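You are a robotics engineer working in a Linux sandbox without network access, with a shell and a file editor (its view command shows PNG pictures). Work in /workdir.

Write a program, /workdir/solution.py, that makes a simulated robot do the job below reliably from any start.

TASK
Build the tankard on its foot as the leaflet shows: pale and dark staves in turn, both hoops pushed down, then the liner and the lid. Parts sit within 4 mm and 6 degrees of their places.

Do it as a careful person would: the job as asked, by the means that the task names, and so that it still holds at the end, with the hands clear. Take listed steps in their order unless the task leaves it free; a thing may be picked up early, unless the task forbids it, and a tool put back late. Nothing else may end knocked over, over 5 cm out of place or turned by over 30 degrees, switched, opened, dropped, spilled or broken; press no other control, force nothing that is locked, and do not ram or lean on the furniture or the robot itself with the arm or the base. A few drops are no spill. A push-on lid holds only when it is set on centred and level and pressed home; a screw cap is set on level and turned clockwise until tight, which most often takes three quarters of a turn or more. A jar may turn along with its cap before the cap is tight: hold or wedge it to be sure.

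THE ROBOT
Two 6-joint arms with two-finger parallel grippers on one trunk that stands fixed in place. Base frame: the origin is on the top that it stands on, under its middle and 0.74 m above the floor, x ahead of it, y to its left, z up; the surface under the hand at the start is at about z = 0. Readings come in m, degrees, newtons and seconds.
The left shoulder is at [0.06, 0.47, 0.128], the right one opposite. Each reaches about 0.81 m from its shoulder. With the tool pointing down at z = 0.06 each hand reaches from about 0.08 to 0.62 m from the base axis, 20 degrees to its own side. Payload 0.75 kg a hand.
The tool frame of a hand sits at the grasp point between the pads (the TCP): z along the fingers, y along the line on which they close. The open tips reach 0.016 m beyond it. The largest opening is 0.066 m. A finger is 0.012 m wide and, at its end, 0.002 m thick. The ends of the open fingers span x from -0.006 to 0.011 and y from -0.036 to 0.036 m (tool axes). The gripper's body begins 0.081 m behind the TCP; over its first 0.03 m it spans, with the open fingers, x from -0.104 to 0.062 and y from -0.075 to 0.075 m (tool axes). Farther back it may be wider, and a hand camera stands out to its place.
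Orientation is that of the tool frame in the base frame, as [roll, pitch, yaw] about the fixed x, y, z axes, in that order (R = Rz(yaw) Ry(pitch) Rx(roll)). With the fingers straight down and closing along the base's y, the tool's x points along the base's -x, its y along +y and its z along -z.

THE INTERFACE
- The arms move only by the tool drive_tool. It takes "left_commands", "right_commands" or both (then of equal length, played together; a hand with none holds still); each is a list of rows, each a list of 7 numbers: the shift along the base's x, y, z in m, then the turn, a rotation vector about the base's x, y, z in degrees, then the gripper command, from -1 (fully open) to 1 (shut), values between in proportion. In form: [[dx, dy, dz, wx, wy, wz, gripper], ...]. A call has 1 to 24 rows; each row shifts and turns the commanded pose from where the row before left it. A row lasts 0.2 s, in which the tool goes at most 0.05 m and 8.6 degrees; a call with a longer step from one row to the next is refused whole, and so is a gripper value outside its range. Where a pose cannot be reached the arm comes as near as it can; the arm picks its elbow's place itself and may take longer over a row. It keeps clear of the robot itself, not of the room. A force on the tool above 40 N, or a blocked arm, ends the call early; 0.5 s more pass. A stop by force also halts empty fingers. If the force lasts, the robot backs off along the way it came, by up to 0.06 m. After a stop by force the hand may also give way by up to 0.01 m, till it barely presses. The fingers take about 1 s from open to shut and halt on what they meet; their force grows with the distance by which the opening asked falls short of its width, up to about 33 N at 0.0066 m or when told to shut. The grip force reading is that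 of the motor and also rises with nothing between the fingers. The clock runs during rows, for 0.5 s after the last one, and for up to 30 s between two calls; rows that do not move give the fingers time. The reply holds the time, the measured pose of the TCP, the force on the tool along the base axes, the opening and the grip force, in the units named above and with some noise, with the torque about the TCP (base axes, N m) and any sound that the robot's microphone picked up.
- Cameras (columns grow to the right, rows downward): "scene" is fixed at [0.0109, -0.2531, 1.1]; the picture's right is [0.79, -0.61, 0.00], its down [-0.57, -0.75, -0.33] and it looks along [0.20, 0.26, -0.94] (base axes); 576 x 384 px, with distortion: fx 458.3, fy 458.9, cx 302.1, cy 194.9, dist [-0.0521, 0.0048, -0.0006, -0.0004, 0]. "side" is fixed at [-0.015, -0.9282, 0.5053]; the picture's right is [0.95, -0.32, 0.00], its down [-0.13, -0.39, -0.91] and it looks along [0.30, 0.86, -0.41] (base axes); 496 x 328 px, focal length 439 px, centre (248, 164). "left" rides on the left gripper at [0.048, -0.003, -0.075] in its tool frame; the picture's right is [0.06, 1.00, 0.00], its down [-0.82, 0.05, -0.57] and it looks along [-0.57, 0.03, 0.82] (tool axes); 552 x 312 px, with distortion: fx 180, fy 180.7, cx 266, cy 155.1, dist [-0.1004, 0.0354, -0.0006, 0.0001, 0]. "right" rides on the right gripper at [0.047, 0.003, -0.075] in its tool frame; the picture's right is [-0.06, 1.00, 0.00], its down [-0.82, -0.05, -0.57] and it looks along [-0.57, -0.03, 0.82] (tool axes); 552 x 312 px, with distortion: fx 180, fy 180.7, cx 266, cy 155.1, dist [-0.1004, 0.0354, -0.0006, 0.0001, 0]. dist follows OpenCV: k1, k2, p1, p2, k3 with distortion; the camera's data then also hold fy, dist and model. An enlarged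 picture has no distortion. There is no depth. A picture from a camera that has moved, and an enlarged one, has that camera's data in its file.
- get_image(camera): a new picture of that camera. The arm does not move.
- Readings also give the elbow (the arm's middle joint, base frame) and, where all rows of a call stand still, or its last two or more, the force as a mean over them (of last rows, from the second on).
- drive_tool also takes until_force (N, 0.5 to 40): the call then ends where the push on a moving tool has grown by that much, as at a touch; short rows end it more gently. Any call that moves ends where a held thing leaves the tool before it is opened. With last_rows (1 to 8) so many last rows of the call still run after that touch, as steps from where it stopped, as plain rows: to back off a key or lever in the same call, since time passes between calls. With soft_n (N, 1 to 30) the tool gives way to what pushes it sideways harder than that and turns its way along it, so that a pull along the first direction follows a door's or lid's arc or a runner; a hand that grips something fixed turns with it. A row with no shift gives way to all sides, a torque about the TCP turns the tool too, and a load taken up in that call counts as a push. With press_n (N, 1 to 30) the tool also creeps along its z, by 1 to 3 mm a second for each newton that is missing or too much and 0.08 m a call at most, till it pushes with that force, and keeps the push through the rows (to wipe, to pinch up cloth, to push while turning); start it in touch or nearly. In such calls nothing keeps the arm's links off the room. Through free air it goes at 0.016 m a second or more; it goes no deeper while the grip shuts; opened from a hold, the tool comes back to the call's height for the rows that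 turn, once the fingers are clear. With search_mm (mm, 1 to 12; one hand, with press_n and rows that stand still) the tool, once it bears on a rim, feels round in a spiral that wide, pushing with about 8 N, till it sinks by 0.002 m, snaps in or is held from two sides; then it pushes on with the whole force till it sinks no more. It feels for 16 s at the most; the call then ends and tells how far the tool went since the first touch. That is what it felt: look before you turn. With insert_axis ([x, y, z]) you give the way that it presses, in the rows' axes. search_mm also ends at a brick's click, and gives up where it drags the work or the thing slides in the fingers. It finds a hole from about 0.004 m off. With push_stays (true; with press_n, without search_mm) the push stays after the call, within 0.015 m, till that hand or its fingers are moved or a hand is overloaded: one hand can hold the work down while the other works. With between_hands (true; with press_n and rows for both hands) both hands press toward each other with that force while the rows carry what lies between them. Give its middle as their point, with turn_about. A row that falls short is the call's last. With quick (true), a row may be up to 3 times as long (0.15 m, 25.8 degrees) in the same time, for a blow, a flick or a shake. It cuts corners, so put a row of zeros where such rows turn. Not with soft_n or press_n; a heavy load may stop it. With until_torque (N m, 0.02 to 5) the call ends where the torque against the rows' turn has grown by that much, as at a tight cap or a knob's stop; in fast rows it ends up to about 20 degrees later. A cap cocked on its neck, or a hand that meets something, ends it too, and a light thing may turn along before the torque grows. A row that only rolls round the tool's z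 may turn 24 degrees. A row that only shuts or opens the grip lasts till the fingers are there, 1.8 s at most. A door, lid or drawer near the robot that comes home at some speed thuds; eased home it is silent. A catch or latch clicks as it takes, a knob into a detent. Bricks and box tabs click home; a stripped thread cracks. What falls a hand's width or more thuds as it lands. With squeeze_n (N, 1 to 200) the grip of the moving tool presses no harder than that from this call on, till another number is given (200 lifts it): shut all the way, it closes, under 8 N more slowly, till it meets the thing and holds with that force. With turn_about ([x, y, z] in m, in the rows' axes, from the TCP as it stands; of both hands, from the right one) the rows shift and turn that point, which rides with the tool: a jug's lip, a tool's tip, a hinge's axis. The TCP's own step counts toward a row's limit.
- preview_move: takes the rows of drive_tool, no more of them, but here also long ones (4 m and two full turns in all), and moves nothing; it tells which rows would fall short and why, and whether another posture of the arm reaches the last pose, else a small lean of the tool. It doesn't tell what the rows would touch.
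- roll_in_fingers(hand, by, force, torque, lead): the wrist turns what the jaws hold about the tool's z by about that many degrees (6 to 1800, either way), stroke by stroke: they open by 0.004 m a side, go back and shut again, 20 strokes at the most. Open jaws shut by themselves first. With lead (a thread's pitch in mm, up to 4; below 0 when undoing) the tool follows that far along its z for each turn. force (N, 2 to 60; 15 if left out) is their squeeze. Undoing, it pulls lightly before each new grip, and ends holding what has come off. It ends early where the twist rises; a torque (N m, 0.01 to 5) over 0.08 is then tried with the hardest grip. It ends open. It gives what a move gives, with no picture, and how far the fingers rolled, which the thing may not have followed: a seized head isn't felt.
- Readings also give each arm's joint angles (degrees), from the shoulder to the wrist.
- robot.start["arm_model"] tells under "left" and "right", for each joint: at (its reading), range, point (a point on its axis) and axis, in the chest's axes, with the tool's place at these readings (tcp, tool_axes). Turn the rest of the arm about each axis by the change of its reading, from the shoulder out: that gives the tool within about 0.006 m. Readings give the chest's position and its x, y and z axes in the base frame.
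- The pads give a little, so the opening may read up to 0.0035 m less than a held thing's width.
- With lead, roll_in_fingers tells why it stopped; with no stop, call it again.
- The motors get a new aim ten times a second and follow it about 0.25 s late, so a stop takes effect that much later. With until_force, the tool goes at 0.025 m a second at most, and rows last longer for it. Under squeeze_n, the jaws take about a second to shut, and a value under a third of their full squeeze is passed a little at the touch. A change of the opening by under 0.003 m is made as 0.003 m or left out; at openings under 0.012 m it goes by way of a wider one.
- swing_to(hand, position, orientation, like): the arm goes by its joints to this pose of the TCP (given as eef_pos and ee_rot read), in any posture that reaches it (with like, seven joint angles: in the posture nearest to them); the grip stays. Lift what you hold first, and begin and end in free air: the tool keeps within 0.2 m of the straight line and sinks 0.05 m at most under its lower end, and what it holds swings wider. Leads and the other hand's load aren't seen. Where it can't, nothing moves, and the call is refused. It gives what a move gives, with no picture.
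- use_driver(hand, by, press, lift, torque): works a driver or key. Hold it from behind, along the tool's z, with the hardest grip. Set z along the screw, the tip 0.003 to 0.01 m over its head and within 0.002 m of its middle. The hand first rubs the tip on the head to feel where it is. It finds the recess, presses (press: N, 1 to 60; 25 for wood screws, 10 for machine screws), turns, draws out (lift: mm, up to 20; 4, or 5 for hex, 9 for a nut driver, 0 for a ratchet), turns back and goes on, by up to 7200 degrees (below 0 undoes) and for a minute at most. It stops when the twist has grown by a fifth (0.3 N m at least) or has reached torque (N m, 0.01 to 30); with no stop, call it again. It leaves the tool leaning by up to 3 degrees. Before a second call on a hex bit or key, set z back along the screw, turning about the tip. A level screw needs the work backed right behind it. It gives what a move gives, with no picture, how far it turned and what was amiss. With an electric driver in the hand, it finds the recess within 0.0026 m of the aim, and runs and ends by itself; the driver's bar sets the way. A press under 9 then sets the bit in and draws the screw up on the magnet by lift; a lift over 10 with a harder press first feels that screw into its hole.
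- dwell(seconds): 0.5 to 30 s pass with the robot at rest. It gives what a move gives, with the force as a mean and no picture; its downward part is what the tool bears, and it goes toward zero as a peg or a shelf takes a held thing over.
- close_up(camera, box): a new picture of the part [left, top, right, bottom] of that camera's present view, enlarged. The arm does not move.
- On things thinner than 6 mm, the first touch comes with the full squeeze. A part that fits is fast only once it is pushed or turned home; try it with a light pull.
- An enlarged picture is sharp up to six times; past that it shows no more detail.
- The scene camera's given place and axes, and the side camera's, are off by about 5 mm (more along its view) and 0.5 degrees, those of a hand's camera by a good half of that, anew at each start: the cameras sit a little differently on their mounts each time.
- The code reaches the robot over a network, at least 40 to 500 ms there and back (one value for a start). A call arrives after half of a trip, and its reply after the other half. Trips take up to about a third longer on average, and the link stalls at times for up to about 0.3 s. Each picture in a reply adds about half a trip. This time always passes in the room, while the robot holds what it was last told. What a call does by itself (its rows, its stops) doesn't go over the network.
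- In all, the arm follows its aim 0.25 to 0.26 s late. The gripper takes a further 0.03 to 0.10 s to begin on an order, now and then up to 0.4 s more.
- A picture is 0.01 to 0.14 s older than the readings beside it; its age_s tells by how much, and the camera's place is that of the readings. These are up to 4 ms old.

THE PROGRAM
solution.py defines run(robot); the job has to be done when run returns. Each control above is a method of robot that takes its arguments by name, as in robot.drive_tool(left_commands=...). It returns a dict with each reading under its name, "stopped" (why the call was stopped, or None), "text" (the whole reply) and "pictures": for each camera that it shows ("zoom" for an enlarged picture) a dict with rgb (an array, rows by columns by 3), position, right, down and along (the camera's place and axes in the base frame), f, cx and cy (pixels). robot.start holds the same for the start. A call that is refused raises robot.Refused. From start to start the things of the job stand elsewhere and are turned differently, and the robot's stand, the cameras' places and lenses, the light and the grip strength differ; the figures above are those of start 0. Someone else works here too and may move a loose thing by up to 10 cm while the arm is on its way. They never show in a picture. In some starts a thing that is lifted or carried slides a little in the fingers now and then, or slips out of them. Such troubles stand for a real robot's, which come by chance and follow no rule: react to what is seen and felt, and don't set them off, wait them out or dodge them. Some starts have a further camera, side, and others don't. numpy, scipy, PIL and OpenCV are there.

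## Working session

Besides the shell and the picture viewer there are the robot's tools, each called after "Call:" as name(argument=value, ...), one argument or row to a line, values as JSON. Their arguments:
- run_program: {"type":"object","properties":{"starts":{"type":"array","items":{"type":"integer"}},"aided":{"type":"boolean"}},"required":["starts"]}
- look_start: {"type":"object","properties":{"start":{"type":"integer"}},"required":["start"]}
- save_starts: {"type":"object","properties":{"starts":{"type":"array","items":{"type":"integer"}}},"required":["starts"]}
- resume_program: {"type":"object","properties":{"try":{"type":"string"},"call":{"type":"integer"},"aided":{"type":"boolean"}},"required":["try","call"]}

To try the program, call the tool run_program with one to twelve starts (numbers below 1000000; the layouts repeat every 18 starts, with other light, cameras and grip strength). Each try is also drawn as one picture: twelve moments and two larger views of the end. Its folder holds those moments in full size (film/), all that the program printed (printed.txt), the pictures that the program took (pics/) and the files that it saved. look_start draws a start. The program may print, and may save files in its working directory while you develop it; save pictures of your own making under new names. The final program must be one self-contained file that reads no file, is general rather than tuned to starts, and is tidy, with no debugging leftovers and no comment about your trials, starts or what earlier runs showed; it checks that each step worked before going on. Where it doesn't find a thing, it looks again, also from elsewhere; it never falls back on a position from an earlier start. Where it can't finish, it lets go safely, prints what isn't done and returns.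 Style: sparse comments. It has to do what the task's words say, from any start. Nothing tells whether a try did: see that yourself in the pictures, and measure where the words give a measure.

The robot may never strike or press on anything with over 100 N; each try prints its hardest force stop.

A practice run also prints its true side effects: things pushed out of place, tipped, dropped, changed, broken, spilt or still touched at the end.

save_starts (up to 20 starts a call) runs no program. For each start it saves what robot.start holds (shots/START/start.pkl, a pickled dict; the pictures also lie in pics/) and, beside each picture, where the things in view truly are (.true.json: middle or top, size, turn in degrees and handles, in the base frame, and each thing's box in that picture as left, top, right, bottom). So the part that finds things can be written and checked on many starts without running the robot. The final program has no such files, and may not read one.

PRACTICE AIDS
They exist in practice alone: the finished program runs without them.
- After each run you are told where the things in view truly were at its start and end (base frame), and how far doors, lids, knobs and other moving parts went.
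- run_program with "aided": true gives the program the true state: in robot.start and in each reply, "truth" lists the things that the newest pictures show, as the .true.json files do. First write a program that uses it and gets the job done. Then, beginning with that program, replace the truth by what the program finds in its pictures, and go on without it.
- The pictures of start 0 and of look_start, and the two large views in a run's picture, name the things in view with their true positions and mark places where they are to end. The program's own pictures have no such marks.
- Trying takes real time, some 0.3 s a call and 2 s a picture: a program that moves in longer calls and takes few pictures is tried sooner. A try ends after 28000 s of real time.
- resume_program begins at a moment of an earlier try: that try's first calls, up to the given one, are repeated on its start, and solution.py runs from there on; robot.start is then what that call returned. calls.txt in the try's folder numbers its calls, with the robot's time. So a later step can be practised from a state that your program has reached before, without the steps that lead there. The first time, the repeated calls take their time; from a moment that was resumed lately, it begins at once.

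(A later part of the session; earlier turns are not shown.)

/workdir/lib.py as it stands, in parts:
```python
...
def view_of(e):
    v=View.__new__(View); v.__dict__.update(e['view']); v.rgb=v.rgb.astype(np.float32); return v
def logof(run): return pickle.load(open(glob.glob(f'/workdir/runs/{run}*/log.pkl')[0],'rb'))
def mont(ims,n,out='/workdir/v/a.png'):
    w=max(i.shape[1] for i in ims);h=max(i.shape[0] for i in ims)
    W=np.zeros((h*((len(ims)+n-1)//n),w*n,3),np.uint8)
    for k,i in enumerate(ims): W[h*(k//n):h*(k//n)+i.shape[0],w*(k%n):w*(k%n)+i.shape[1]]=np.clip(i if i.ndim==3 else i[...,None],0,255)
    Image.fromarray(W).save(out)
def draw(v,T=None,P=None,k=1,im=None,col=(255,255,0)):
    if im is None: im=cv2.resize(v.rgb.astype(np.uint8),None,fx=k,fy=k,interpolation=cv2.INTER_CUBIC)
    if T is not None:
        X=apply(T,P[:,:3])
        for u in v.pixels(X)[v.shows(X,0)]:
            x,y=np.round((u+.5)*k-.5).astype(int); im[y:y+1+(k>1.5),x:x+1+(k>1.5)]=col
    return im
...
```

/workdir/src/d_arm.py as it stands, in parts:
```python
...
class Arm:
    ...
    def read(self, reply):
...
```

```bash
cd /workdir && cat src/d_arm.py src/e_bench.py
```

```text
# ---------------------------------------------------------------- the arms

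JOINTS = [0, 1, 3, 4, 5, 6]
ROW_SHIFT, ROW_TURN = 0.04, rad(8)
SHOULDER = np.eye(6)[1]
RUN_UP = rad([0.35, 0.5, 0.9, 0.8, 0.9, 0.6])


class Arm:
    """One arm: its kinematics, its calibration against the jig and its moves."""

    def __init__(self, robot, side):
        self.robot, self.side = robot, side
        model = robot.start["arm_model"][side]
        point = np.array(model["point"]) + robot.start["chest position"]
        self.shoulder = point[1]
        self.upper, self.fore = norm(point[3] - point[1]), norm(point[5] - point[3])
        self.hand = norm(np.array(model["tcp"]) + robot.start["chest position"] - point[5])
        self.crook = np.arccos((point[3] - point[1])[2] / self.upper) * np.sign(model["at"][1] + 11) - rad(model["at"][1])
        sense = np.sign(model["axis"][0][2])
        self.sense = np.array([sense, 1, 1, sense, 1, sense])
        self.limits = np.sort(rad(np.array(model["range"])[JOINTS]) * self.sense[:, None], 1)
        self.read(robot.start)
        self.lens = View(robot.start["pictures"][side])
        self.mount = inv(self.told) @ self.lens.told
        self.way = np.zeros(6)
        # How far the command must lead each joint for it to move up, or down.
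        self.lead = rad([[0.14, -0.3, -0.1, 0.14, 0.22, 0.2], [-0.14, -1.9, -0.8, -0.14, -0.22, -0.2]])
        self.command, self.grip = self.forward(self.q - rad([0, 0.87, 0.38, 0, 0, 0])), -1.0
        # Calibration: joint offsets, sag, the camera's seat and the base's place.
        self.jig = np.eye(4)
        self.state = np.zeros(21)
        self.cov = np.diag(np.r_[rad([2, 2, 2.5, 3, 3, 3]), rad([0.3, 0.5, 1.0]), [0.003] * 3, rad([0.4] * 3),
                                 [0.015, 0.015, 0.003], rad([0.4, 0.4, 1.5])] ** 2)
        self.fixed_at = None

    # -- kinematics

    def frames(self, q):
        base = rz(q[0])
        elbow = self.shoulder + base @ ry(q[1] + self.crook)[:, 2] * self.upper
        R = base @ ry(q[1] + q[2])
        wrist = elbow + R[:, 2] * self.fore
        R = R @ rz(q[3]) @ ry(q[4]) @ rz(q[5])
        return elbow, wrist, pose(wrist + R[:, 2] * self.hand, R)

    def forward(self, q):
        return self.frames(q)[2]

    def stretch(self, T):
        return norm(T[:3, 3] - T[:3, 2] * self.hand - self.shoulder)

    def inverse(self, T):
        w = T[:3, 3] - T[:3, 2] * self.hand - self.shoulder
        d, a, b = norm(w), self.upper, self.fore
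        bend = np.arccos(np.clip((d * d - a * a - b * b) / (2 * a * b), -1, 1))
        upper = np.arctan2(np.hypot(w[0], w[1]), w[2]) - np.arctan2(b * np.sin(bend), a + b * np.cos(bend))
        base = np.arctan2(w[1], w[0])
        R = (rz(base) @ ry(upper + bend)).T @ T[:3, :3]
        return np.array([base, upper - self.crook, bend + self.crook, np.arctan2(R[1, 2], R[0, 2]),
                         np.arccos(np.clip(R[2, 2], -1, 1)), np.arctan2(R[2, 1], -R[2, 0])])

    def offsets(self, q, state):
        fore = q[1] + q[2]
        wrist = np.sin(fore) * np.cos(q[4]) + np.cos(fore) * np.sin(q[4]) * np.cos(q[3])
        return state[:6] + [0, state[6] * (np.sin(q[1] + self.crook) + 0.6 * np.sin(fore)),
                            state[7] * np.sin(fore), 0, state[8] * wrist, 0]

    def tool_at(self, q, state=None):
        state = self.state if state is None else state
        return twist(state[15:]) @ inv(self.jig) @ self.forward(q + self.offsets(q, state))

    def seat(self, state=None):
        return self.mount @ twist((self.state if state is None else state)[9:15])

    def tool(self):
        return self.tool_at(self.q)

    def camera(self):
        return self.tool() @ self.seat()

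    def joints_for(self, T):
        """The readings at which the tool truly is at T, and how much room is left to the limits."""
        own = self.jig @ inv(twist(self.state[15:])) @ T
        q = self.inverse(own)
        q = q - self.offsets(q - self.state[:6], self.state)
        span = self.upper + self.fore
        spare = min(span - 0.002 - self.stretch(own), span - 0.002 - self.stretch(self.forward(q)),
                    0.15 * (np.minimum(q - self.limits[:, 0], self.limits[:, 1] - q).min() - rad(2)),
                    0.15 * (q[4] - rad(12)), 0.15 * (q[2] - self.crook - rad(6)))
        return q, spare

    # -- calibration

    def linearised(self, measure):
        T = measure(self.state)
        return T, np.stack([twist_of(inv(T) @ measure(self.state + d)) / 1e-5 for d in np.eye(21) * 1e-5], 1)

    def learn(self, H, fit, floor):
        noise = np.linalg.inv(fit.info + np.eye(6)) + np.diag(floor ** 2)
        plain = np.linalg.solve(fit.info + np.eye(6), np.linalg.inv(fit.cov) @ fit.x)
        gain = self.cov @ H.T @ np.linalg.inv(H @ self.cov @ H.T + noise)
        self.state = self.state + gain @ plain
        self.cov = self.cov - gain @ H @ self.cov

    def seat_camera(self):
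        """Finds how the camera sits on the open hand from the fingertips in its picture."""
        view = self.look()
        T, H = self.linearised(lambda s: inv(self.seat(s)))
        spread = spread_of(0.003, 0.3)
        starts = [T @ pose(d) for d in itertools.product((-0.003, 0, 0.003), repeat=3)]
        fit = max((Fit([view], finger_edges, T, spread, (4, 3, 2), s) for s in starts), key=lambda f: f.count)
        if fit.share > 0.6:
            self.learn(H, fit, np.r_[[0.0002] * 3, [rad(0.1)] * 3])
        return fit.share > 0.6

    def locate(self, views, marks):
        """Corrects the calibration by the fixed edges, marks(eye), in pictures taken from the present pose."""
        if self.fixed_at is not None:
            drift = rad(0.03) + min(0.002 * np.abs(self.q - self.fixed_at).max(), rad(0.1))
            self.cov[:6, :6] += np.eye(6) * drift ** 2
        for _ in range(1 if self.fixed_at is not None else 2):
            T, H = self.linearised(lambda s: inv(self.tool_at(self.q, s) @ self.seat(s)))
            spread = H @ self.cov @ H.T
            fit = Fit(views, marks, T, spread, (5, 3, 2, 1.5))
            if fit.share < 0.55 or self.fixed_at is None:
                wide = spread + spread_of(0.004, 0.7)
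                poses = T @ twists(np.random.default_rng(0).multivariate_normal(np.zeros(6), wide, 1500))
                fits = [Fit(views, marks, T, wide, (12, 8, 5, 3, 2), poses[i])
                        for i in np.argsort(-jig_scores(views[0], poses))[:5]]
                best = max(fits, key=lambda f: f.count)
                fit = best if best.count > 1.15 * fit.count else fit
            if fit.count < 45 or fit.share < 0.35:
                return None
            before = self.cov
            self.learn(H, fit, np.r_[[0.0001] * 3, [rad(0.05)] * 3])
            if self.fixed_at is None:
                self.cov, self.fixed_at = before, self.q
        self.fixed_at = self.q
        return fit

    # -- pictures

    def look(self):
        return View(self.robot.get_image(camera=self.side)["pictures"][self.side])

    def zoom(self, X, margin=6):
        """An enlarged picture round these points of the camera's frame."""
        uv = self.lens.pixels(X)
        half = ((np.ptp(uv, axis=0) / 2 + margin) / self.lens.size).max().clip(0.09, 0.49) * self.lens.size
        middle = ((uv.min(0) + uv.max(0)) / 2).clip(half, self.lens.size - half)
        box = [int(v) for v in np.r_[middle - half, middle + half]]
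        return View(self.robot.close_up(camera=self.side, box=box)["pictures"]["zoom"])

    def fingers(self):
        return [solid(self.tool(), finger_corners(self.width, s)) for s in (1, -1)]

    # -- moves

    def read(self, reply):
        key = self.side + "_"
        self.told = pose(reply[key + "eef_pos"], Rotation.from_euler("xyz", reply[key + "ee_rot"], degrees=True).as_matrix())
        q = rad(np.array(reply[key + "joint angles"])[JOINTS]) * self.sense
        F = self.forward(q)
        J = np.stack([twist_of(inv(F) @ self.forward(q + d)) / 1e-5 for d in np.eye(6) * 1e-5], 1)
        w = np.array([25.0, 25.0, 25.0, 1, 1, 1])[:, None]
        miss = twist_of(inv(F) @ self.told)[:, None]
        self.q = q + np.linalg.solve((J * w).T @ (J * w) + np.eye(6), (J * w).T @ (miss * w))[:, 0]
        self.width = reply[key + "grip_width"]
        self.force = np.array(reply[key + "contact_force"])
        self.stopped = reply["stopped"]

    def aim(self):
        return self.inverse(self.command)

    def rows_to(self, T):
        shift, spin = T[:3, 3] - self.command[:3, 3], turn_of(T[:3, :3] @ self.command[:3, :3].T)
        n = max(1, int(np.ceil(max(norm(shift) / 0.048, norm(spin) / rad(8.4)))))
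        self.command = T
        return [[*map(float, shift / n), *map(float, deg(spin) / n), self.grip]] * n

    def send(self, rows, **options):
        for i in range(0, len(rows), 24):
            self.read(self.robot.drive_tool(**{self.side + "_commands": rows[i:i + 24]}, **options))
            if self.stopped:
                self.command, self.way = self.told, np.zeros(6)
                return False
        return True

    def still(self, n=1):
        return [[0.0] * 6 + [self.grip]] * n

    def set_grip(self, width, wait=1, **options):
        self.grip = float(np.clip(1 - 2 * width / OPEN, -1, 1))
        return self.send(self.still(wait), **options)

    def rows_along(self, path, gently):
        """Rows through joint readings, each joint's command leading it across its dead band."""
        rows, at, lead = [], self.q.copy(), self.aim() - self.q
        for q in path:
            go = np.abs(q - at) > rad([0.035, 0.05, 0.05, 0.08, 0.08, 0.15])
            way = np.where(go, np.sign(q - at), self.way)
            usual = np.where(way > 0, self.lead[0], self.lead[1])
            lead = np.where(way != self.way, usual, np.where(go, np.clip(lead, usual - rad(0.5), usual + rad(0.5)), lead))
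            if gently and (way != self.way)[1]:
                rows += self.rows_to(self.forward(at + lead))
            self.way, at = way, np.where(go, q, at)
            rows += self.rows_to(self.forward(at + lead))
        return rows

    def follow(self, path, gently=False, rest=1, **options):
        return self.send(self.rows_along(path, gently) + self.still(rest), **options)

    def sunk_to(self, q, point, z):
        """The readings at which the shoulder alone has brought this point of the tool to height z."""
        here, there = (apply(self.tool_at(q + d * SHOULDER), point)[2] for d in (0, 0.01))
        return q + SHOULDER * 0.01 * (z - here) / (there - here)

    def settle(self, T, point, above, back, tolerance, tries=7):
        """Stops above T so that the shoulder alone will bring this point of the tool down within tolerance.

        The joints stick in very small moves, so they come in with a run-up from back, as often as it takes.
        """
        target = apply(T, point)
        goal = self.sunk_to(self.joints_for(T)[0], point, target[2] + above)
        points, hover = np.array([point, point, (0, 0, 0)]), self.tool_at(goal)
        run_up = self.joints_for(moved(hover, back))[0] - goal
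        choices = [np.where(np.abs(run_up) < RUN_UP, RUN_UP * s, run_up) for s in itertools.product((1, -1), repeat=6)]
        run_up = min(choices, key=lambda d: norm(apply(self.tool_at(goal + d), points) - apply(hover, points) - back))
        bias, count, active = np.zeros(6), np.ones(6), np.ones(6, bool)
        for _ in range(tries):
            if not self.follow([np.where(active, goal + bias + s * run_up, self.q) for s in (1, 1, 0.5, 0)], gently=True):
                return False
            miss = apply(self.tool_at(self.sunk_to(self.q, point, target[2])), point) - target
            ahead, aside = np.abs(miss @ rz(self.q[0])[:, :2]) > tolerance
            note('settle', miss @ rz(self.q[0]) * 1e3, (apply(self.tool(), point) - target)[2] * 1e3, deg(self.q - goal), active * 1)
            if not (ahead or aside):
                return True
            count += active
            bias = bias + active * (goal - self.q).clip(-rad(1), rad(1)) / np.minimum(count, 3)
            active = np.array([aside, ahead, ahead, aside, ahead, aside])
        return False

    def sink(self, point, z, **options):
        q = self.sunk_to(self.q, point, z)
        return self.follow(np.linspace(self.q, q, 2 + int(abs(q - self.q)[1] / rad(0.4)))[1:], gently=True, **options)

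    def line(self, A, B, step=ROW_SHIFT):
        """Poses from A to B on a straight line, turning the way that the wrist allows."""
        qa, qb = self.joints_for(A)[0], self.joints_for(B)[0]
        R = B[:3, :3] @ A[:3, :3].T
        yaw = np.arctan2(R[1, 0] - R[0, 1], R[0, 0] + R[1, 1])
        wanted = (qb - qa)[0] - (qb - qa)[5]
        yaw = wanted + wrap(yaw - wanted)
        swing = turn_of(rz(-yaw) @ R)
        shift = B[:3, 3] - A[:3, 3]
        n = max(1, int(np.ceil(max(norm(shift) / step, np.hypot(yaw, norm(swing)) / ROW_TURN))))
        return [pose(A[:3, 3] + s * shift, rz(s * yaw) @ turn(s * swing) @ A[:3, :3]) for s in np.arange(1, n + 1) / n]

    def through(self, poses, step=ROW_SHIFT):
        out = [self.tool()]
        for T in poses:
            out += self.line(out[-1], T, step)
        return out[1:]

    def go(self, *poses, step=ROW_SHIFT, **options):
        path = [self.joints_for(T) for T in self.through(poses, step)]
        if min(spare for _, spare in path) < -0.004:
            raise Trouble(f"the {self.side} arm cannot reach")
        return self.follow([q for q, _ in path], **options)

    def tools_at(self, Q):
        """The tool's poses for many joint readings at once."""
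        Q = Q + self.offsets(self.q, self.state)
        base = Rotation.from_euler("z", Q[:, :1])
        upper = base * Rotation.from_euler("y", Q[:, 1:2] + self.crook)
        fore = base * Rotation.from_euler("y", Q[:, 1:2] + Q[:, 2:3])
        M = np.tile(np.eye(4), (len(Q), 1, 1))
        M[:, :3, :3] = (fore * Rotation.from_euler("ZYZ", Q[:, 3:])).as_matrix()
        M[:, :3, 3] = self.shoulder + upper.apply(UP * self.upper) + fore.apply(UP * self.fore) + M[:, :3, 2] * self.hand
        return twist(self.state[15:]) @ inv(self.jig) @ M

    def route(self, goal, points, ground):
        """Joint readings from here to goal that keep these points of the tool above the ground."""
        s = np.linspace(0, 1, 31)[:, None]
        bumps = np.maximum(0, 1 - 3 * np.abs(s - [1 / 3, 2 / 3]))
        rng = np.random.default_rng(0)
        width = rad([6, 10, 14, 8, 14, 10])

        def paths(X):
            Q = self.q + s * (goal - self.q) + bumps @ X
            low = np.minimum(self.limits[:, 0] + rad(3), np.minimum(self.q, goal))
            high = np.maximum(self.limits[:, 1] - rad(3), np.maximum(self.q, goal))
            low[[2, 4]] = np.minimum([self.crook + rad(15), rad(15)], np.minimum(self.q, goal)[[2, 4]])
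            return Q.clip(low, high)

        def judge(X):
            Q = paths(X)
            M = self.tools_at(Q.reshape(-1, 6))
            depth = ground.depth(points @ M[:, :3, :3].transpose(0, 2, 1) + M[:, None, :3, 3]).max(1).reshape(len(X), -1)
            length = norm(np.diff(Q, axis=1), axis=2).sum(1)
            allowed = np.maximum(0, np.maximum(depth[:, :1] * (1 - 5 * s.T), depth[:, -1:] * (5 * s.T - 4)))
            over = np.maximum(0, depth - allowed)
            return length + 60 * over.sum(1) + 200 * over.max(1), over.max(1)

        best = np.zeros((1, 2, 6))
        for k in range(24):
            cost, over = judge(best)
            if over[0] < 0.001 and (k == 0 or k % 8 == 0):
                return paths(best[:1])[0]
            X = best[rng.integers(len(best), size=200)] + rng.normal(size=(200, 2, 6)) * width * 0.7 ** (k % 8)
            X = np.concatenate([best, X])
            best = X[np.argsort(judge(X)[0])[:8]]
        if judge(best)[1][0] > 0.005:
            raise Trouble(f"there is no free way for the {self.side} arm")
        return paths(best[:1])[0]

    def travel(self, T, ground, load=(), speed=1.0):
        """Goes to T round what stands about, with the points of a load given in the tool's frame."""
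        goal, spare = self.joints_for(T)
        if spare < -0.004:
            raise Trouble(f"the {self.side} arm cannot reach")
        Q = self.route(goal, np.vstack([hand_points(self.width), *load]), ground)
        M = self.tools_at(Q)
        steps = np.maximum(np.abs(np.diff(Q, axis=0)).max(1) / rad(7), norm(np.diff(M[:, :3, 3], axis=0), axis=1) / ROW_SHIFT)
        time = np.r_[0, np.cumsum(steps + 1e-6)] / speed
        ticks = np.linspace(0, time[-1], int(time[-1]) + 2)
        ticks = np.r_[ticks[1:-1], (ticks[-2] + 3 * ticks[-1]) / 4, ticks[-1]]
        if not self.follow(np.stack([np.interp(ticks, time, q) for q in Q.T], 1), rest=2):
            raise Trouble(f"the {self.side} arm was stopped on its way")


# --------------------------------------------------------------- the bench

class Ground:
    """Heights of what stands about, grown by a margin. Each block is (points round its outline, top)."""
    CELL, LOW, SIZE = 0.002, np.array([-0.6, -0.7]), (560, 700)

    def __init__(self, blocks, margin):
        self.heights = np.zeros(self.SIZE, np.float32)
        for outline, top in sorted(blocks, key=lambda block: block[1]):
            cells = np.round((np.asarray(outline)[:, :2] - self.LOW) / self.CELL).astype(np.int32)
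            cv2.fillConvexPoly(self.heights, cv2.convexHull(cells[:, ::-1].copy()), float(top))
        # Beside a block the ground falls away steeply, so depth also tells how near its side a point is.
        self.near = [self.heights]
        for k in range(round(margin / self.CELL)):
            shape = cv2.MORPH_CROSS if k % 2 == 0 else cv2.MORPH_RECT
            self.near.append(cv2.dilate(self.near[-1], cv2.getStructuringElement(shape, (3, 3))))
        self.near, self.margin = np.stack(self.near, -1), margin

    def depth(self, P):
        """How far each point is inside the margin; more than the margin means a touch."""
        i, j = np.moveaxis(np.round((P[..., :2] - self.LOW) / self.CELL).clip(0, np.array(self.SIZE) - 1).astype(int), -1, 0)
        z = P[..., 2]
        out = np.zeros(z.shape, np.float32)
        close = self.near[i, j, -1] + self.margin > z
        under = self.near[i[close], j[close]] - z[close][:, None]
        aside = self.CELL * np.arange(self.near.shape[-1])
        out[close] = self.margin - np.maximum(aside, -under).min(1) + 0.3 * np.maximum(under[:, 0], 0)
        return out


def rectangle(x0, x1, y0, y1):
    return np.array([[x0, y0], [x1, y0], [x1, y1], [x0, y1]])


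def disc(middle, r):
    return np.asarray(middle)[:2] + circle(r, 0, 16)[:, :2]


def posts(r, top):
    return np.vstack([circle(r, z, 16)[:, :3] for z in (0, top)])


class Bench:
    """What is known of the things on the bench."""

    def __init__(self, jig):
        self.jig = jig
        self.racked = {(side, k): rack_place(side, k) for side in (1, -1) for k in range(6)}
        self.standing, self.loose, self.fitted = {}, {}, {}

    def things(self, but=None):
        staves = [(STAVE, T) for T in (*self.racked.values(), *self.standing.values())]
        parts = [(PARTS[name].shape, T) for name, T in (*self.loose.items(), *self.fitted.items())]
        return [(shape, T) for shape, T in staves + parts if T is not but]

    def solids(self, but=None):
        return [solid(pose(STAND), posts(STAND_RADIUS, STAND_TOP))] + [
            solid(T, STAVE_CORE if shape is STAVE else shape.points)
            for shape, T in self.things(but) if shape not in (PLAIN, HANDLED)]

    def marks(self, solids):
        """The fixed edges that a camera can see past these further solids."""
        solids = solids + self.solids()

        def model(eye):
            staves = [placed(T, stave_edges(apply(inv(T), eye))[::3]) for T in self.racked.values()]
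            edges = np.vstack([jig_edges(eye)] + [e[e[:, 2] > RACK_TOP + 0.002] for e in staves])
            return edges[~hidden(edges[:, :3], eye, solids)]
        return model

    def ground(self, margin=0.012, but=None):
        base = inv(self.jig)
        blocks = [(disc([0, 0], FOOT_RADIUS), BOSS_TOP), (rectangle(-0.07, 0.07, -0.07, 0.07), PLATE_TOP),
                  (disc(STAND, STAND_RADIUS), STAND_TOP), (disc(base[:3, 3], 0.065), 1.2)]
        for side in (1, -1):
            mount = apply(base, [0.06, 0.47 * side, 0])
            blocks += [(rectangle(-0.14, 0.15, side * RACK_Y - 0.018, side * RACK_Y + 0.018), RACK_TOP),
                       (disc(mount, 0.11), 0.04), (disc(mount, 0.065), 0.2), (rectangle(-0.6, 0.5, side * 0.56, side * 0.7), 0.12)]
        # The leaflet leans back behind the jig; the next kit lies to the left.
        blocks += [(rectangle(0.155 + d, 0.5, -0.215, 0.215), 1.65 * (d + 0.02)) for d in np.arange(0, 0.17, 0.02)]
        blocks += [(rectangle(-0.13, 0.14, 0.39, 0.7), 0.05), (rectangle(0.14, 0.5, 0.47, 0.7), 0.3), (rectangle(0.37, 0.5, -0.7, 0.7), 0.5)]
        for shape, T in self.things(but):
            points = apply(T, shape.points)
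            blocks.append((points, points[:, 2].max()))
        return Ground(blocks, margin)
```

```bash
cd /workdir && cat src/f_staves.py e8.py e6.py lib.py
```

```text
# ----------------------------------------------------------------- the job

STAVE_FOOT = np.array([0.0065, 0.0, 0.0])
# The far half first. The row grows at both ends.
ORDER = (30, 60, 90, 0, 330, 300, 270, 240, 210, 180, 120, 150)


class Job:
    def __init__(self, robot):
        self.robot = robot
        self.arms = {1: Arm(robot, "left"), -1: Arm(robot, "right")}
        jig, score = find_jig(View(robot.start["pictures"]["scene"]))
        self.bench = Bench(jig)
        for arm in self.arms.values():
            arm.jig = jig
        self.out = None

    def sign(self, arm):
        return 1 if arm.side == "left" else -1

    def park(self, arm):
        arm.travel(pose([-0.1, 0.33 * self.sign(arm), 0.22], DOWN), self.bench.ground())

    def use(self, arm):
        """Only one arm at a time comes near the foot."""
        if self.out not in (None, arm):
            self.park(self.out)
        self.out = arm

    def fix(self, arm, views=(), solids=()):
        view = arm.look()
        before = arm.tool()
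        fit = arm.locate([view, *views], self.bench.marks(arm.fingers() + list(solids)))
        note('fix', arm.side, fit and (fit.count, round(fit.share, 2)), twist_of(inv(before) @ arm.tool()) * [1e3, 1e3, 1e3, 57, 57, 57])
        return fit

    def calibrate(self):
        for side, arm in self.arms.items():
            arm.seat_camera()
            arm.go(raised(arm.tool(), 0.015), pose([-0.1, 0.33 * side, 0.24], DOWN))
        for side, arm in self.arms.items():
            self.use(arm)
            for x, y, z, yaw, tilt in ((-0.06, 0.13, 0.21, 0, 0), (-0.03, 0.1, 0.2, -60, 0), (-0.1, 0.1, 0.19, -10, 20),
                                       (-0.02, 0.06, 0.17, -130, 5), (-0.04, 0.02, 0.16, -50, 25)):
                T = pose([x, y * side, z], rz(rad(yaw * side)) @ DOWN @ ry(-rad(tilt)))
                if arm.joints_for(T)[1] > 0:
                    arm.travel(T, self.bench.ground(0.02))
                    self.fix(arm)

    def see(self, arm, shape, T, spread, solids):
        """Fits a thing that is thought to be at T; gives the fit, in the camera's frame, and the picture."""
        seen = inv(arm.camera()) @ T
        view = arm.zoom(apply(seen, shape.points))
        solids = [planes @ T for planes in solids + arm.fingers()]

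        def model(eye):
            edges = shape.edges(eye)
            return edges[~hidden(edges[:, :3], eye, solids)]
        fit = search([view], model, seen, spread)
        note('see', fit.count, round(fit.share, 2), fit.x * [1e3, 1e3, 1e3, 57, 57, 57])
        keep('see', view, T=fit.T, T0=seen, E=model(inv(fit.T)[:3, 3]), cam=arm.camera())
        return fit, view

    def see_held(self, arm, shape):
        """Measures how the thing sits in the fingers, and where the hand is."""
        T = arm.tool() @ arm.held
        spread = spread_of([0.002, 0.0012, 0.002], [1, 3, 1.5], inv(arm.held) @ pose(TIPS - [0, 0, 0.005]))
        fit, view = self.see(arm, shape, T, spread, self.bench.solids())
        if fit.share < 0.4:
            raise Trouble("not seen in the fingers")
        arm.held = arm.seat() @ fit.T
        self.fix(arm, [view], [] if shape in (PLAIN, HANDLED) else [solid(arm.tool() @ arm.held, shape.points)])

    def grip(self, arm, source, grasp, back):
        """Closes in on a thing from back and takes it."""
        T = source @ grasp
        arm.go(moved(T, back * 0.009), step=0.015)
        arm.settle(T, TIPS, 0, back * 0.007, 0.001)
        if abs(apply(arm.tool(), TIPS)[2] - apply(T, TIPS)[2]) > 0.002:
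            arm.sink(TIPS, apply(T, TIPS)[2])
        arm.set_grip(0, wait=4)
        note('width', arm.width * 1e3, (apply(arm.tool(), TIPS) - apply(T, TIPS)) * 1e3)
        arm.held = inv(arm.tool()) @ source

    def enter(self, arm, shape, mouth, point, wait, back, depth, tolerance):
        """Brings the held thing from its pose wait into an opening at mouth, till its point is some depth down."""
        level = apply(mouth, point)[2]

        def sunk():
            return level - apply(arm.tool() @ arm.held, point)[2]

        arm.travel(wait @ inv(arm.held), self.bench.ground(), [apply(arm.held, shape.points)], speed=0.7)
        for attempt in range(5):
            self.see_held(arm, shape)
            lead, to_tool = apply(arm.held, point), inv(arm.held)
            arm.go(moved(mouth, back + UP * 0.008) @ to_tool, step=0.01)
            arm.settle(mouth @ to_tool, lead, 0.007, back, tolerance)
            for push in (0.004, 0.006):
                arm.sink(lead, level - depth - push, rest=2)
                note('entry', (apply(arm.tool() @ arm.held, point) - apply(mouth, point)) * 1e3)
                if sunk() > depth:
                    return
            arm.go(raised(arm.tool(), 0.008), wait @ to_tool, step=0.01, gently=True)
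        raise Trouble("it does not go in")

    def lower(self, arm, home, point):
        """Takes the held thing down to its place; tells how far its point has stayed above."""
        def short():
            return (apply(arm.tool() @ arm.held, point) - apply(home, point))[2]

        arm.go(raised(home, -0.001) @ inv(arm.held), step=0.004, rest=2)
        note('seat', twist_of(inv(home) @ arm.tool() @ arm.held) * [1e3, 1e3, 1e3, 57, 57, 57], arm.force)
        if short() > 0.0015:
            arm.sink(apply(arm.held, point), apply(home, point)[2] - 0.003, rest=2)
            note('seat', twist_of(inv(home) @ arm.tool() @ arm.held) * [1e3, 1e3, 1e3, 57, 57, 57], arm.force)
        return short()

    def let_go(self, arm, opening):
        arm.set_grip(opening, wait=3)
        arm.held, T = None, arm.tool()
        arm.go(moved(T, unit(UP - T[:3, 2]) * 0.035), step=0.012, gently=True)

    # -- the staves

    def stave_grasp(self, arm, source, angle):
        """The cost and the grasp with which this arm takes a stave from source to a slot, or None."""
        slot, choices = slot_place(angle), []
        for side, tilt in itertools.product((1, -1), range(0, 31, 5)):
            crowded = any(T is not source and a == (angle + 30 * side) % 360 for a, T in self.bench.standing.items())
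            grasp = pinch([0.0045, 0, STAVE_LENGTH - 0.013], 0.004, 90 * side, tilt)
            spare = min(arm.joints_for(T @ grasp)[1] for T in (source, raised(source, 0.035), slot, raised(slot, 0.03)))
            if spare > 0.003:
                choices.append((tilt + crowded * (tilt + 3) + 1500 * max(0.025 - spare, 0), grasp))
        return min(choices, key=lambda choice: choice[0], default=None)

    def plan_stave(self, angle):
        """Which stave goes to a slot, and its legs as (arm, slot, grasp). Out of reach, it waits in a free slot."""
        side = 1 if angle % 60 == 0 else -1
        arm, other = self.arms[side], self.arms[-side]
        staves = [(12 * key[1], key, source) for key, source in self.bench.racked.items() if key[0] == side]
        plans = [(found[0] - far, key, [(arm, angle, found[1])])
                 for far, key, source in staves if (found := self.stave_grasp(arm, source, angle))]
        for via in set(ORDER) - set(self.bench.standing) - {angle} if not plans else ():
            second = self.stave_grasp(other, slot_place(via), angle)
            near = sum((via + d) % 360 in self.bench.standing for d in (30, -30))
            plans += [(first[0] + second[0] + 50 * near - far, key, [(arm, via, first[1]), (other, angle, second[1])])
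                      for far, key, source in staves if second and (first := self.stave_grasp(arm, source, via))]
        if not plans:
            raise Trouble(f"no stave can be brought to the slot at {angle} degrees")
        return min(plans, key=lambda plan: plan[0])[1:]

    def pick_stave(self, arm, source, grasp):
        back = unit(UP - (source @ grasp)[:3, 2])
        arm.set_grip(0.03)
        arm.travel(moved(source @ grasp, back * 0.035), self.bench.ground())
        self.fix(arm)
        self.grip(arm, source, grasp, back)
        arm.go(raised(arm.tool(), 0.034), step=0.01, gently=True)

    def place_stave(self, arm, angle):
        slot = slot_place(angle)
        aside = slot[:3, 1] * sum(s for s in (1, -1) if (angle + 30 * s) % 360 not in self.bench.standing)
        away = slot[:3, 0] + aside if aside.any() else 2 * slot[:3, 0]
        mouth = moved(slot, UP * (BOSS_TOP - GROOVE_FLOOR) + aside * 0.0008)
        self.enter(arm, STAVE, mouth, STAVE_FOOT, moved(mouth, UP * 0.016 + away * 0.012), (UP + away) * 0.004, 0.004, 0.0006)
        self.lower(arm, moved(slot, -aside * 0.0004), STAVE_FOOT)
        self.let_go(arm, 0.024)
        self.see(arm, STAVE, slot, spread_of([0.0005, 0.0015, 0.004], 1.5), self.bench.solids())
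        self.bench.standing[angle] = slot

    def build_staves(self):
        for angle in ORDER:
            key, legs = self.plan_stave(angle)
            note('PLAN', angle, key, [(a.side, v, round(deg(np.arccos(-g[2, 2])))) for a, v, g in legs])
            shelf = self.bench.racked
            for arm, slot, grasp in legs:
                self.use(arm)
                self.pick_stave(arm, shelf[key], grasp)
                del shelf[key]
                self.place_stave(arm, slot)
                shelf, key = self.bench.standing, slot

    # -- the loose parts

    def strain(self, arm, poses, ground, width):
        """A cost for reaching these poses of the tool with room to spare."""
        spare = min(arm.joints_for(T)[1] for T in poses)
        if spare < 0.002:
            return np.inf
        depth = max(ground.depth(apply(T, hand_points(width))).max() for T in poses)
        return np.inf if depth > ground.margin else 1000 * max(0.03 - spare, 0) + 4000 * depth

    def easiest(self, arm, part, T, grasp, lifts, ground):
        """The cost and the pose of the best way round to hold a part at T."""
        return min(((self.strain(arm, [raised(T, z) @ pose(R=rz(a)) @ grasp for z in lifts], ground, part.opening)
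                     + 3 * abs(wrap(arm.joints_for(T @ pose(R=rz(a)) @ grasp)[0][5])), T @ pose(R=rz(a)))
                    for a in part.yaws), key=lambda choice: choice[0])

    def plan_part(self, arm, name):
        """The grasp, the part's pose as that grasp meets it, and its pose at its place."""
        part, T = PARTS[name], self.bench.loose[name]
        ground, plans = self.bench.ground(0.008, but=T), []
        for cost, grasp in part.grasps:
            there, home = self.easiest(arm, part, part.home, grasp, [part.mouth - part.home[2, 3] + 0.025], ground)
            if there < np.inf:
                here, source = self.easiest(arm, part, T, grasp, [0, 0.04], ground)
                plans.append((cost + here + there, grasp, source, home))
        return min(plans, key=lambda plan: plan[0], default=(np.inf,))

    def pick_part(self, arm, name):
        part = PARTS[name]
        arm.set_grip(part.opening)
        cost, grasp, source, home = self.plan_part(arm, name)
        note('PLAN', name, cost, deg(np.arccos(-grasp[2, 2])), deg(heading(source)), deg(heading(home)))
        back = unit(UP - (source @ grasp)[:3, 2])
        arm.travel(moved(source @ grasp, back * 0.04), self.bench.ground())
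        fit, _ = self.see(arm, part.shape, source, spread_of([0.003, 0.003, 0.0015], [1, 1, 2]), self.bench.solids(self.bench.loose[name]))
        self.grip(arm, arm.camera() @ fit.T, grasp, back)
        del self.bench.loose[name]
        arm.go(raised(arm.tool(), 0.035), step=0.01, gently=True)
        return home

    def inspect(self, arm, name, T):
        part = PARTS[name]
        ground, target = self.bench.ground(), apply(T, part.shape.middle)
        views = [pinch(target, -0.09, self.sign(arm) * azimuth, tilt) for azimuth in (90, 120, 150) for tilt in (50, 60)]
        arm.travel(min(views, key=lambda V: self.strain(arm, [V], ground, arm.width)), ground)
        self.fix(arm)
        core = solid(np.eye(4), posts(0.0425, STAVE_TOP - 0.002))
        fit, _ = self.see(arm, part.shape, T, spread_of([0.001, 0.001, 0.02], [3, 3, 3]), [core])
        note('INSPECT', name, twist_of(inv(part.home) @ arm.camera() @ fit.T) * [1e3, 1e3, 1e3, 57, 57, 57])
        return arm.camera() @ fit.T

def main(robot):
    job=load_job(robot,BLOB); B=job.bench; B.fitted={}
    R=rz(rad(-160))@ry(rad(-28))
    B.loose={'plain hoop':pose([-0.201,0.326,0]),'liner':pose([0.009,0.284,0]),'lid':pose([0.178,-0.322,0]),'handle hoop':pose(np.array([0.019,-0.343,0.016])-R@[.021,0,-.019],R)}
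    try:
      for name,side in (('plain hoop',1),('handle hoop',-1),('liner',1),('lid',-1)):
        arm=job.arms[side]; job.use(arm); part=PARTS[name]
        home=job.pick_part(arm,name)
        mouth=raised(home,part.mouth-home[2,3])
        job.enter(arm,part.shape,mouth,np.zeros(3),raised(mouth,0.02),UP*0.005,0.004,0.0008)
        if name!='plain hoop': job.lower(arm,home,np.zeros(3))
        job.let_go(arm,part.width+0.018)
        B.fitted[name]=home
        job.inspect(arm,name,home)
        save_job(job,name.split()[0]+'.pkl')
      job.park(arm)
    except Trouble as e:
        note('TROUBLE',str(e)); keep('fail',job.out.look(),cam=job.out.camera())

def main(robot):
    job=Job(robot); job.calibrate()
    try:
        job.build_staves()
        job.park(job.out)
    except Trouble as e:
        note('TROUBLE',str(e),job.out.width); print(e)
        keep('fail',job.out.look(),cam=job.out.camera()); robot.get_image(camera='scene')
    finally:
        save_job(job)
import glob,pickle,sys
exec(''.join(open(f).read() for f in sorted(glob.glob('/workdir/src/*.py'))))
from PIL import Image
np.set_printoptions(precision=2,suppress=True,linewidth=200)
class Fake:
    def __init__(s,n): s.start=pickle.load(open(f'/workdir/shots/{n}/start.pkl','rb'))
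def view_of(e):
    v=View.__new__(View); v.__dict__.update(e['view']); v.rgb=v.rgb.astype(np.float32); return v
def logof(run): return pickle.load(open(glob.glob(f'/workdir/runs/{run}*/log.pkl')[0],'rb'))
def mont(ims,n,out='/workdir/v/a.png'):
    w=max(i.shape[1] for i in ims);h=max(i.shape[0] for i in ims)
    W=np.zeros((h*((len(ims)+n-1)//n),w*n,3),np.uint8)
    for k,i in enumerate(ims): W[h*(k//n):h*(k//n)+i.shape[0],w*(k%n):w*(k%n)+i.shape[1]]=np.clip(i if i.ndim==3 else i[...,None],0,255)
    Image.fromarray(W).save(out)
def draw(v,T=None,P=None,k=1,im=None,col=(255,255,0)):
    if im is None: im=cv2.resize(v.rgb.astype(np.uint8),None,fx=k,fy=k,interpolation=cv2.INTER_CUBIC)
    if T is not None:
        X=apply(T,P[:,:3])
        for u in v.pixels(X)[v.shows(X,0)]:
            x,y=np.round((u+.5)*k-.5).astype(int); im[y:y+1+(k>1.5),x:x+1+(k>1.5)]=col
    return im
def note(*a): pass
def keep(*a,**k): pass
def sheet(run,n=3,sel=slice(None),k=1,out='/workdir/v/a.png'):
    ims=[]
    for e in logof(run)[sel]:
        im=draw(view_of(e),e.get('T'),e.get('E'),k,col=(0,255,255)); cv2.putText(im,f"{e['n']} {e['tag']}",(5,20),0,.6,(255,255,0),2); ims.append(im)
    mont(ims,n,out)
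```

```bash
cd /workdir && ls runs/016_start0 runs/016_start0/film | head -50; cat runs/016_start0/log.txt | grep -v settle | cut -c1-170 | head -120; cat t5.py; nproc; free -g
```

```text
runs/016_start0:
calls.txt
film
film.png
handle.pkl
lid.pkl
liner.pkl
log.pkl
log.txt
pics
plain.pkl
printed.txt
solution.py

runs/016_start0/film:
00_563s.png
01_594s.png
02_594s.png
03_626s.png
04_660s.png
05_660s.png
06_696s.png
07_696s.png
08_732s.png
09_772s.png
10_772s.png
11_782s.png
[326] PLAN plain hoop 12.35 10.00 180.00 165.00
[328] see 96 0.60 [ 0.4   1.25 -1.65  1.78 -0.18 -0.02]
[331] width 2.50 [-0.48  0.14 -0.42]
[335] see 68 0.58 [ 0.58 -0.69 -2.63 -0.53 -1.87  0.5 ]
[336] fix left (106, 0.46) [0.05 0.01 0.2  0.   0.05 0.01]
[340] entry [-0.06  0.5  -9.66]
[344] fix left (87, 0.59) [ 0.94  0.26 -1.53 -0.15  0.11 -0.18]
[345] see 74 0.69 [-0.65  0.65 -1.14 -0.77 -0.44 -1.9 ]
[345] INSPECT plain hoop [  0.46  -0.8   -1.14   0.48  -1.18 162.25]
[347] PLAN handle hoop 3.30 30.00 -160.00 -90.00
[349] see 180 0.77 [ 2.33  0.73  1.35  0.04 -0.65 -0.36]
[354] width 15.50 [-0.13  0.62 -2.12]
[357] see 94 0.68 [ 3.72 -0.25  0.83 -0.07  0.15 -0.25]
[358] fix right (135, 0.61) [ 0.23 -0.21 -0.25 -0.01  0.01  0.18]
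[361] entry [1.01 0.21 0.98]
[362] entry [1.98 0.91 0.15]
[364] see 97 0.70 [ 0.29 -0.34  4.6  -0.44  3.    0.21]
[365] fix right (137, 0.61) [ 0.11  0.08 -0.02 -0.05  0.03  0.01]
[368] entry [0.8  0.4  1.51]
[369] entry [1.42 0.9  0.7 ]
[371] see 90 0.64 [ 3.09 -0.57  5.1  -0.71  2.58  0.08]
[372] fix right (141, 0.69) [-0.17 -0.11 -0.11  0.   -0.    0.02]
[376] entry [1.03 0.29 3.24]
[377] entry [1.37 0.39 1.92]
[379] see 98 0.72 [-1.94  0.31  4.78  0.05  3.86 -0.09]
[380] fix right (143, 0.7) [ 0.15  0.18  0.12 -0.07  0.04  0.02]
[385] entry [1.22 0.69 2.11]
[386] entry [2.25 0.26 0.27]
[388] see 89 0.70 [-1.46 -0.5   5.78  0.24  4.51  0.58]
[389] fix right (145, 0.76) [-0.18 -0.03 -0.18  0.02 -0.01 -0.03]
[392] entry [ 0.31 -0.05 -7.23]
[393] seat [ 0.39  3.24  9.52  0.63  0.3  -0.19] [ 2.5 -0.8 19.6]
[394] seat [0.94 3.38 8.88 0.64 0.59 0.04] [-1.9 -7.8 21.4]
[398] fix right (86, 0.58) [ 1.05 -0.02 -0.3   0.1   0.13  0.04]
[399] see 114 0.58 [-0.9   0.09 13.11 -1.24  4.22  2.72]
[399] INSPECT handle hoop [-0.9   0.09 13.11 -1.24  4.22  2.72]
[401] PLAN liner 31.92 30.00 -135.00 -165.00
[403] see 159 0.91 [ 0.43 -2.62  1.16 -0.17 -0.03 -0.  ]
[406] width 3.70 [-1.08 -0.37 -1.45]
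[409] see 129 0.91 [ 0.83  3.51  0.02  0.27  0.37 -0.6 ]
[410] fix left (74, 0.57) [-0.44 -0.36 -0.75  0.04 -0.12 -0.01]
[413] entry [ 0.08 -1.34 -1.8 ]
[414] entry [-0.07 -3.04 -2.47]
[416] see 123 0.88 [-1.19  2.23  0.35  0.98  0.57 -0.24]
[417] fix left (85, 0.59) [-0.17 -0.06  1.26 -0.02  0.02  0.01]
[420] entry [-1.95 -2.51  0.23]
[421] entry [-2.4  -3.82 -0.93]
[423] see 132 0.92 [-0.97 -6.    0.46 -2.82  0.48 -0.17]
[424] fix left (94, 0.64) [ 0.06 -0.18  0.57  0.01  0.04  0.01]
[427] entry [-1.1   0.15 -9.81]
[429] seat [-0.66  0.84  1.42  0.11  0.01 -0.16] [ 0.3 -1.8  7.5]
[433] fix left (66, 0.57) [-0.31 -0.4  -0.69  0.05  0.03  0.12]
[434] see 28 0.53 [-0.1   0.04  1.9   1.25 -0.32  0.  ]
[434] INSPECT liner [   0.11   -0.01    1.9    -0.22   -1.86 -164.13]
[436] PLAN lid 5.11 5.00 -165.00 -120.00
[438] see 90 0.79 [ 0.64  1.15  0.18  0.02 -0.07 -0.  ]
[443] width 22.60 [-0.93 -0.11 -0.98]
[446] see 66 0.86 [-0.42 -0.24 -0.37 -0.09  0.13 -0.01]
[447] fix right (138, 0.53) [-0.59  0.96  0.26 -0.   -0.15 -0.13]
[450] entry [ 0.34  0.25 -7.85]
[451] seat [ 0.01  0.38 -0.07  0.09 -0.24 -0.37] [ 9.6 16.   9. ]
[455] fix right None [0. 0. 0. 0. 0. 0.]
[456] see 95 0.90 [ 0.35  0.8   0.65 -0.01  0.06  1.9 ]
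[456] INSPECT lid [   0.52   -0.7     0.65    0.05    0.04 -117.48]
exec(open('/workdir/lib.py').read())
import json
FOOT={0:(.32,-.04),4:(.32,-.04),17:(.32,-.04),6:(.32,.01),15:(.32,.01),2:(.37,-.04),10:(.37,-.04),14:(.37,-.04),13:(.27,.01),16:(.27,-.04)}
ims=[]
for n in range(18):
    F=Fake(n); v=View(F.start['pictures']['scene']); J,sc=find_jig(v)
    x,y=np.mgrid[0.4:-0.4:-0.002,0.6:-0.6:-0.002]
    P=np.stack([x,y,0*x],-1)
    im=v.colours(v.pixels(apply(inv(v.told)@J,P)))
    im[~v.shows(apply(inv(v.told)@J,P),0)]=0
    im=im.astype(np.uint8).copy(); im[::50,::5]=255; im[::5,::50]=255
    cv2.putText(im,str(n),(5,25),0,.9,(255,255,0),2); ims.append(im)
    f=FOOT.get(n,(.37,.01))
    th=json.load(open(f'shots/{n}/pics/000_scene.true.json'))['things']
    print(n,f,'cam',v.told[:3,3],' '.join(f"{t['name'].split()[0]}({t['centre'][0]-f[0]:.3f},{t['centre'][1]-f[1]:.3f},{t['centre'][2]:.3f},y{t['yaw']:.0f},t{t['tilt']})" for t in th if 'stave' not in t['name']))
mont(ims[:9],3,'v/a.png'); mont(ims[9:],3,'v/b.png')
2
               total        used        free      shared  buff/cache   available
Mem:               3           0           3           0           0           3
Swap:              0           0           0
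```

View /workdir/start0/pics/000_scene.png

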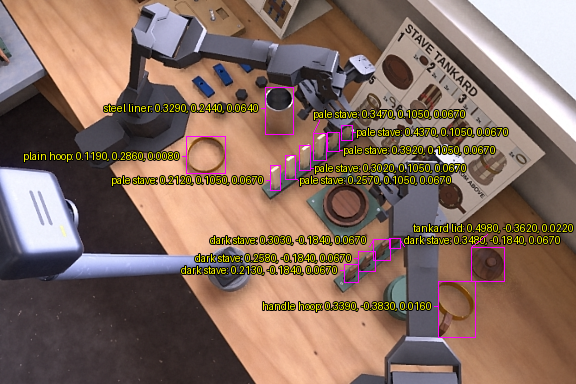

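```bash
cd /workdir && cat > t9.py <<'E'
exec(open('/workdir/lib.py').read())
L=logof('016')
for i,e in enumerate(L): print(i,e['n'],e['tag'],e['view']['rgb'].shape)
ims=[]
for e in L:
    if e['n'] in (349,357,388,399):
        v=view_of(e); ims.append(draw(v,k=1.5)); ims.append(draw(v,e['T'],e['E'],1.5,col=(0,255,255)))
mont(ims,2)
E
python3 t9.py
```

```text
0 328 see (315, 552, 3)
1 335 see (315, 552, 3)
2 345 see (315, 552, 3)
3 349 see (315, 552, 3)
4 357 see (315, 552, 3)
5 364 see (315, 552, 3)
6 371 see (315, 552, 3)
7 379 see (315, 552, 3)
8 388 see (315, 552, 3)
9 399 see (315, 552, 3)
10 403 see (315, 552, 3)
11 409 see (315, 552, 3)
12 416 see (315, 552, 3)
13 423 see (315, 552, 3)
14 434 see (315, 552, 3)
15 438 see (315, 552, 3)
16 446 see (315, 552, 3)
17 456 see (315, 552, 3)
```

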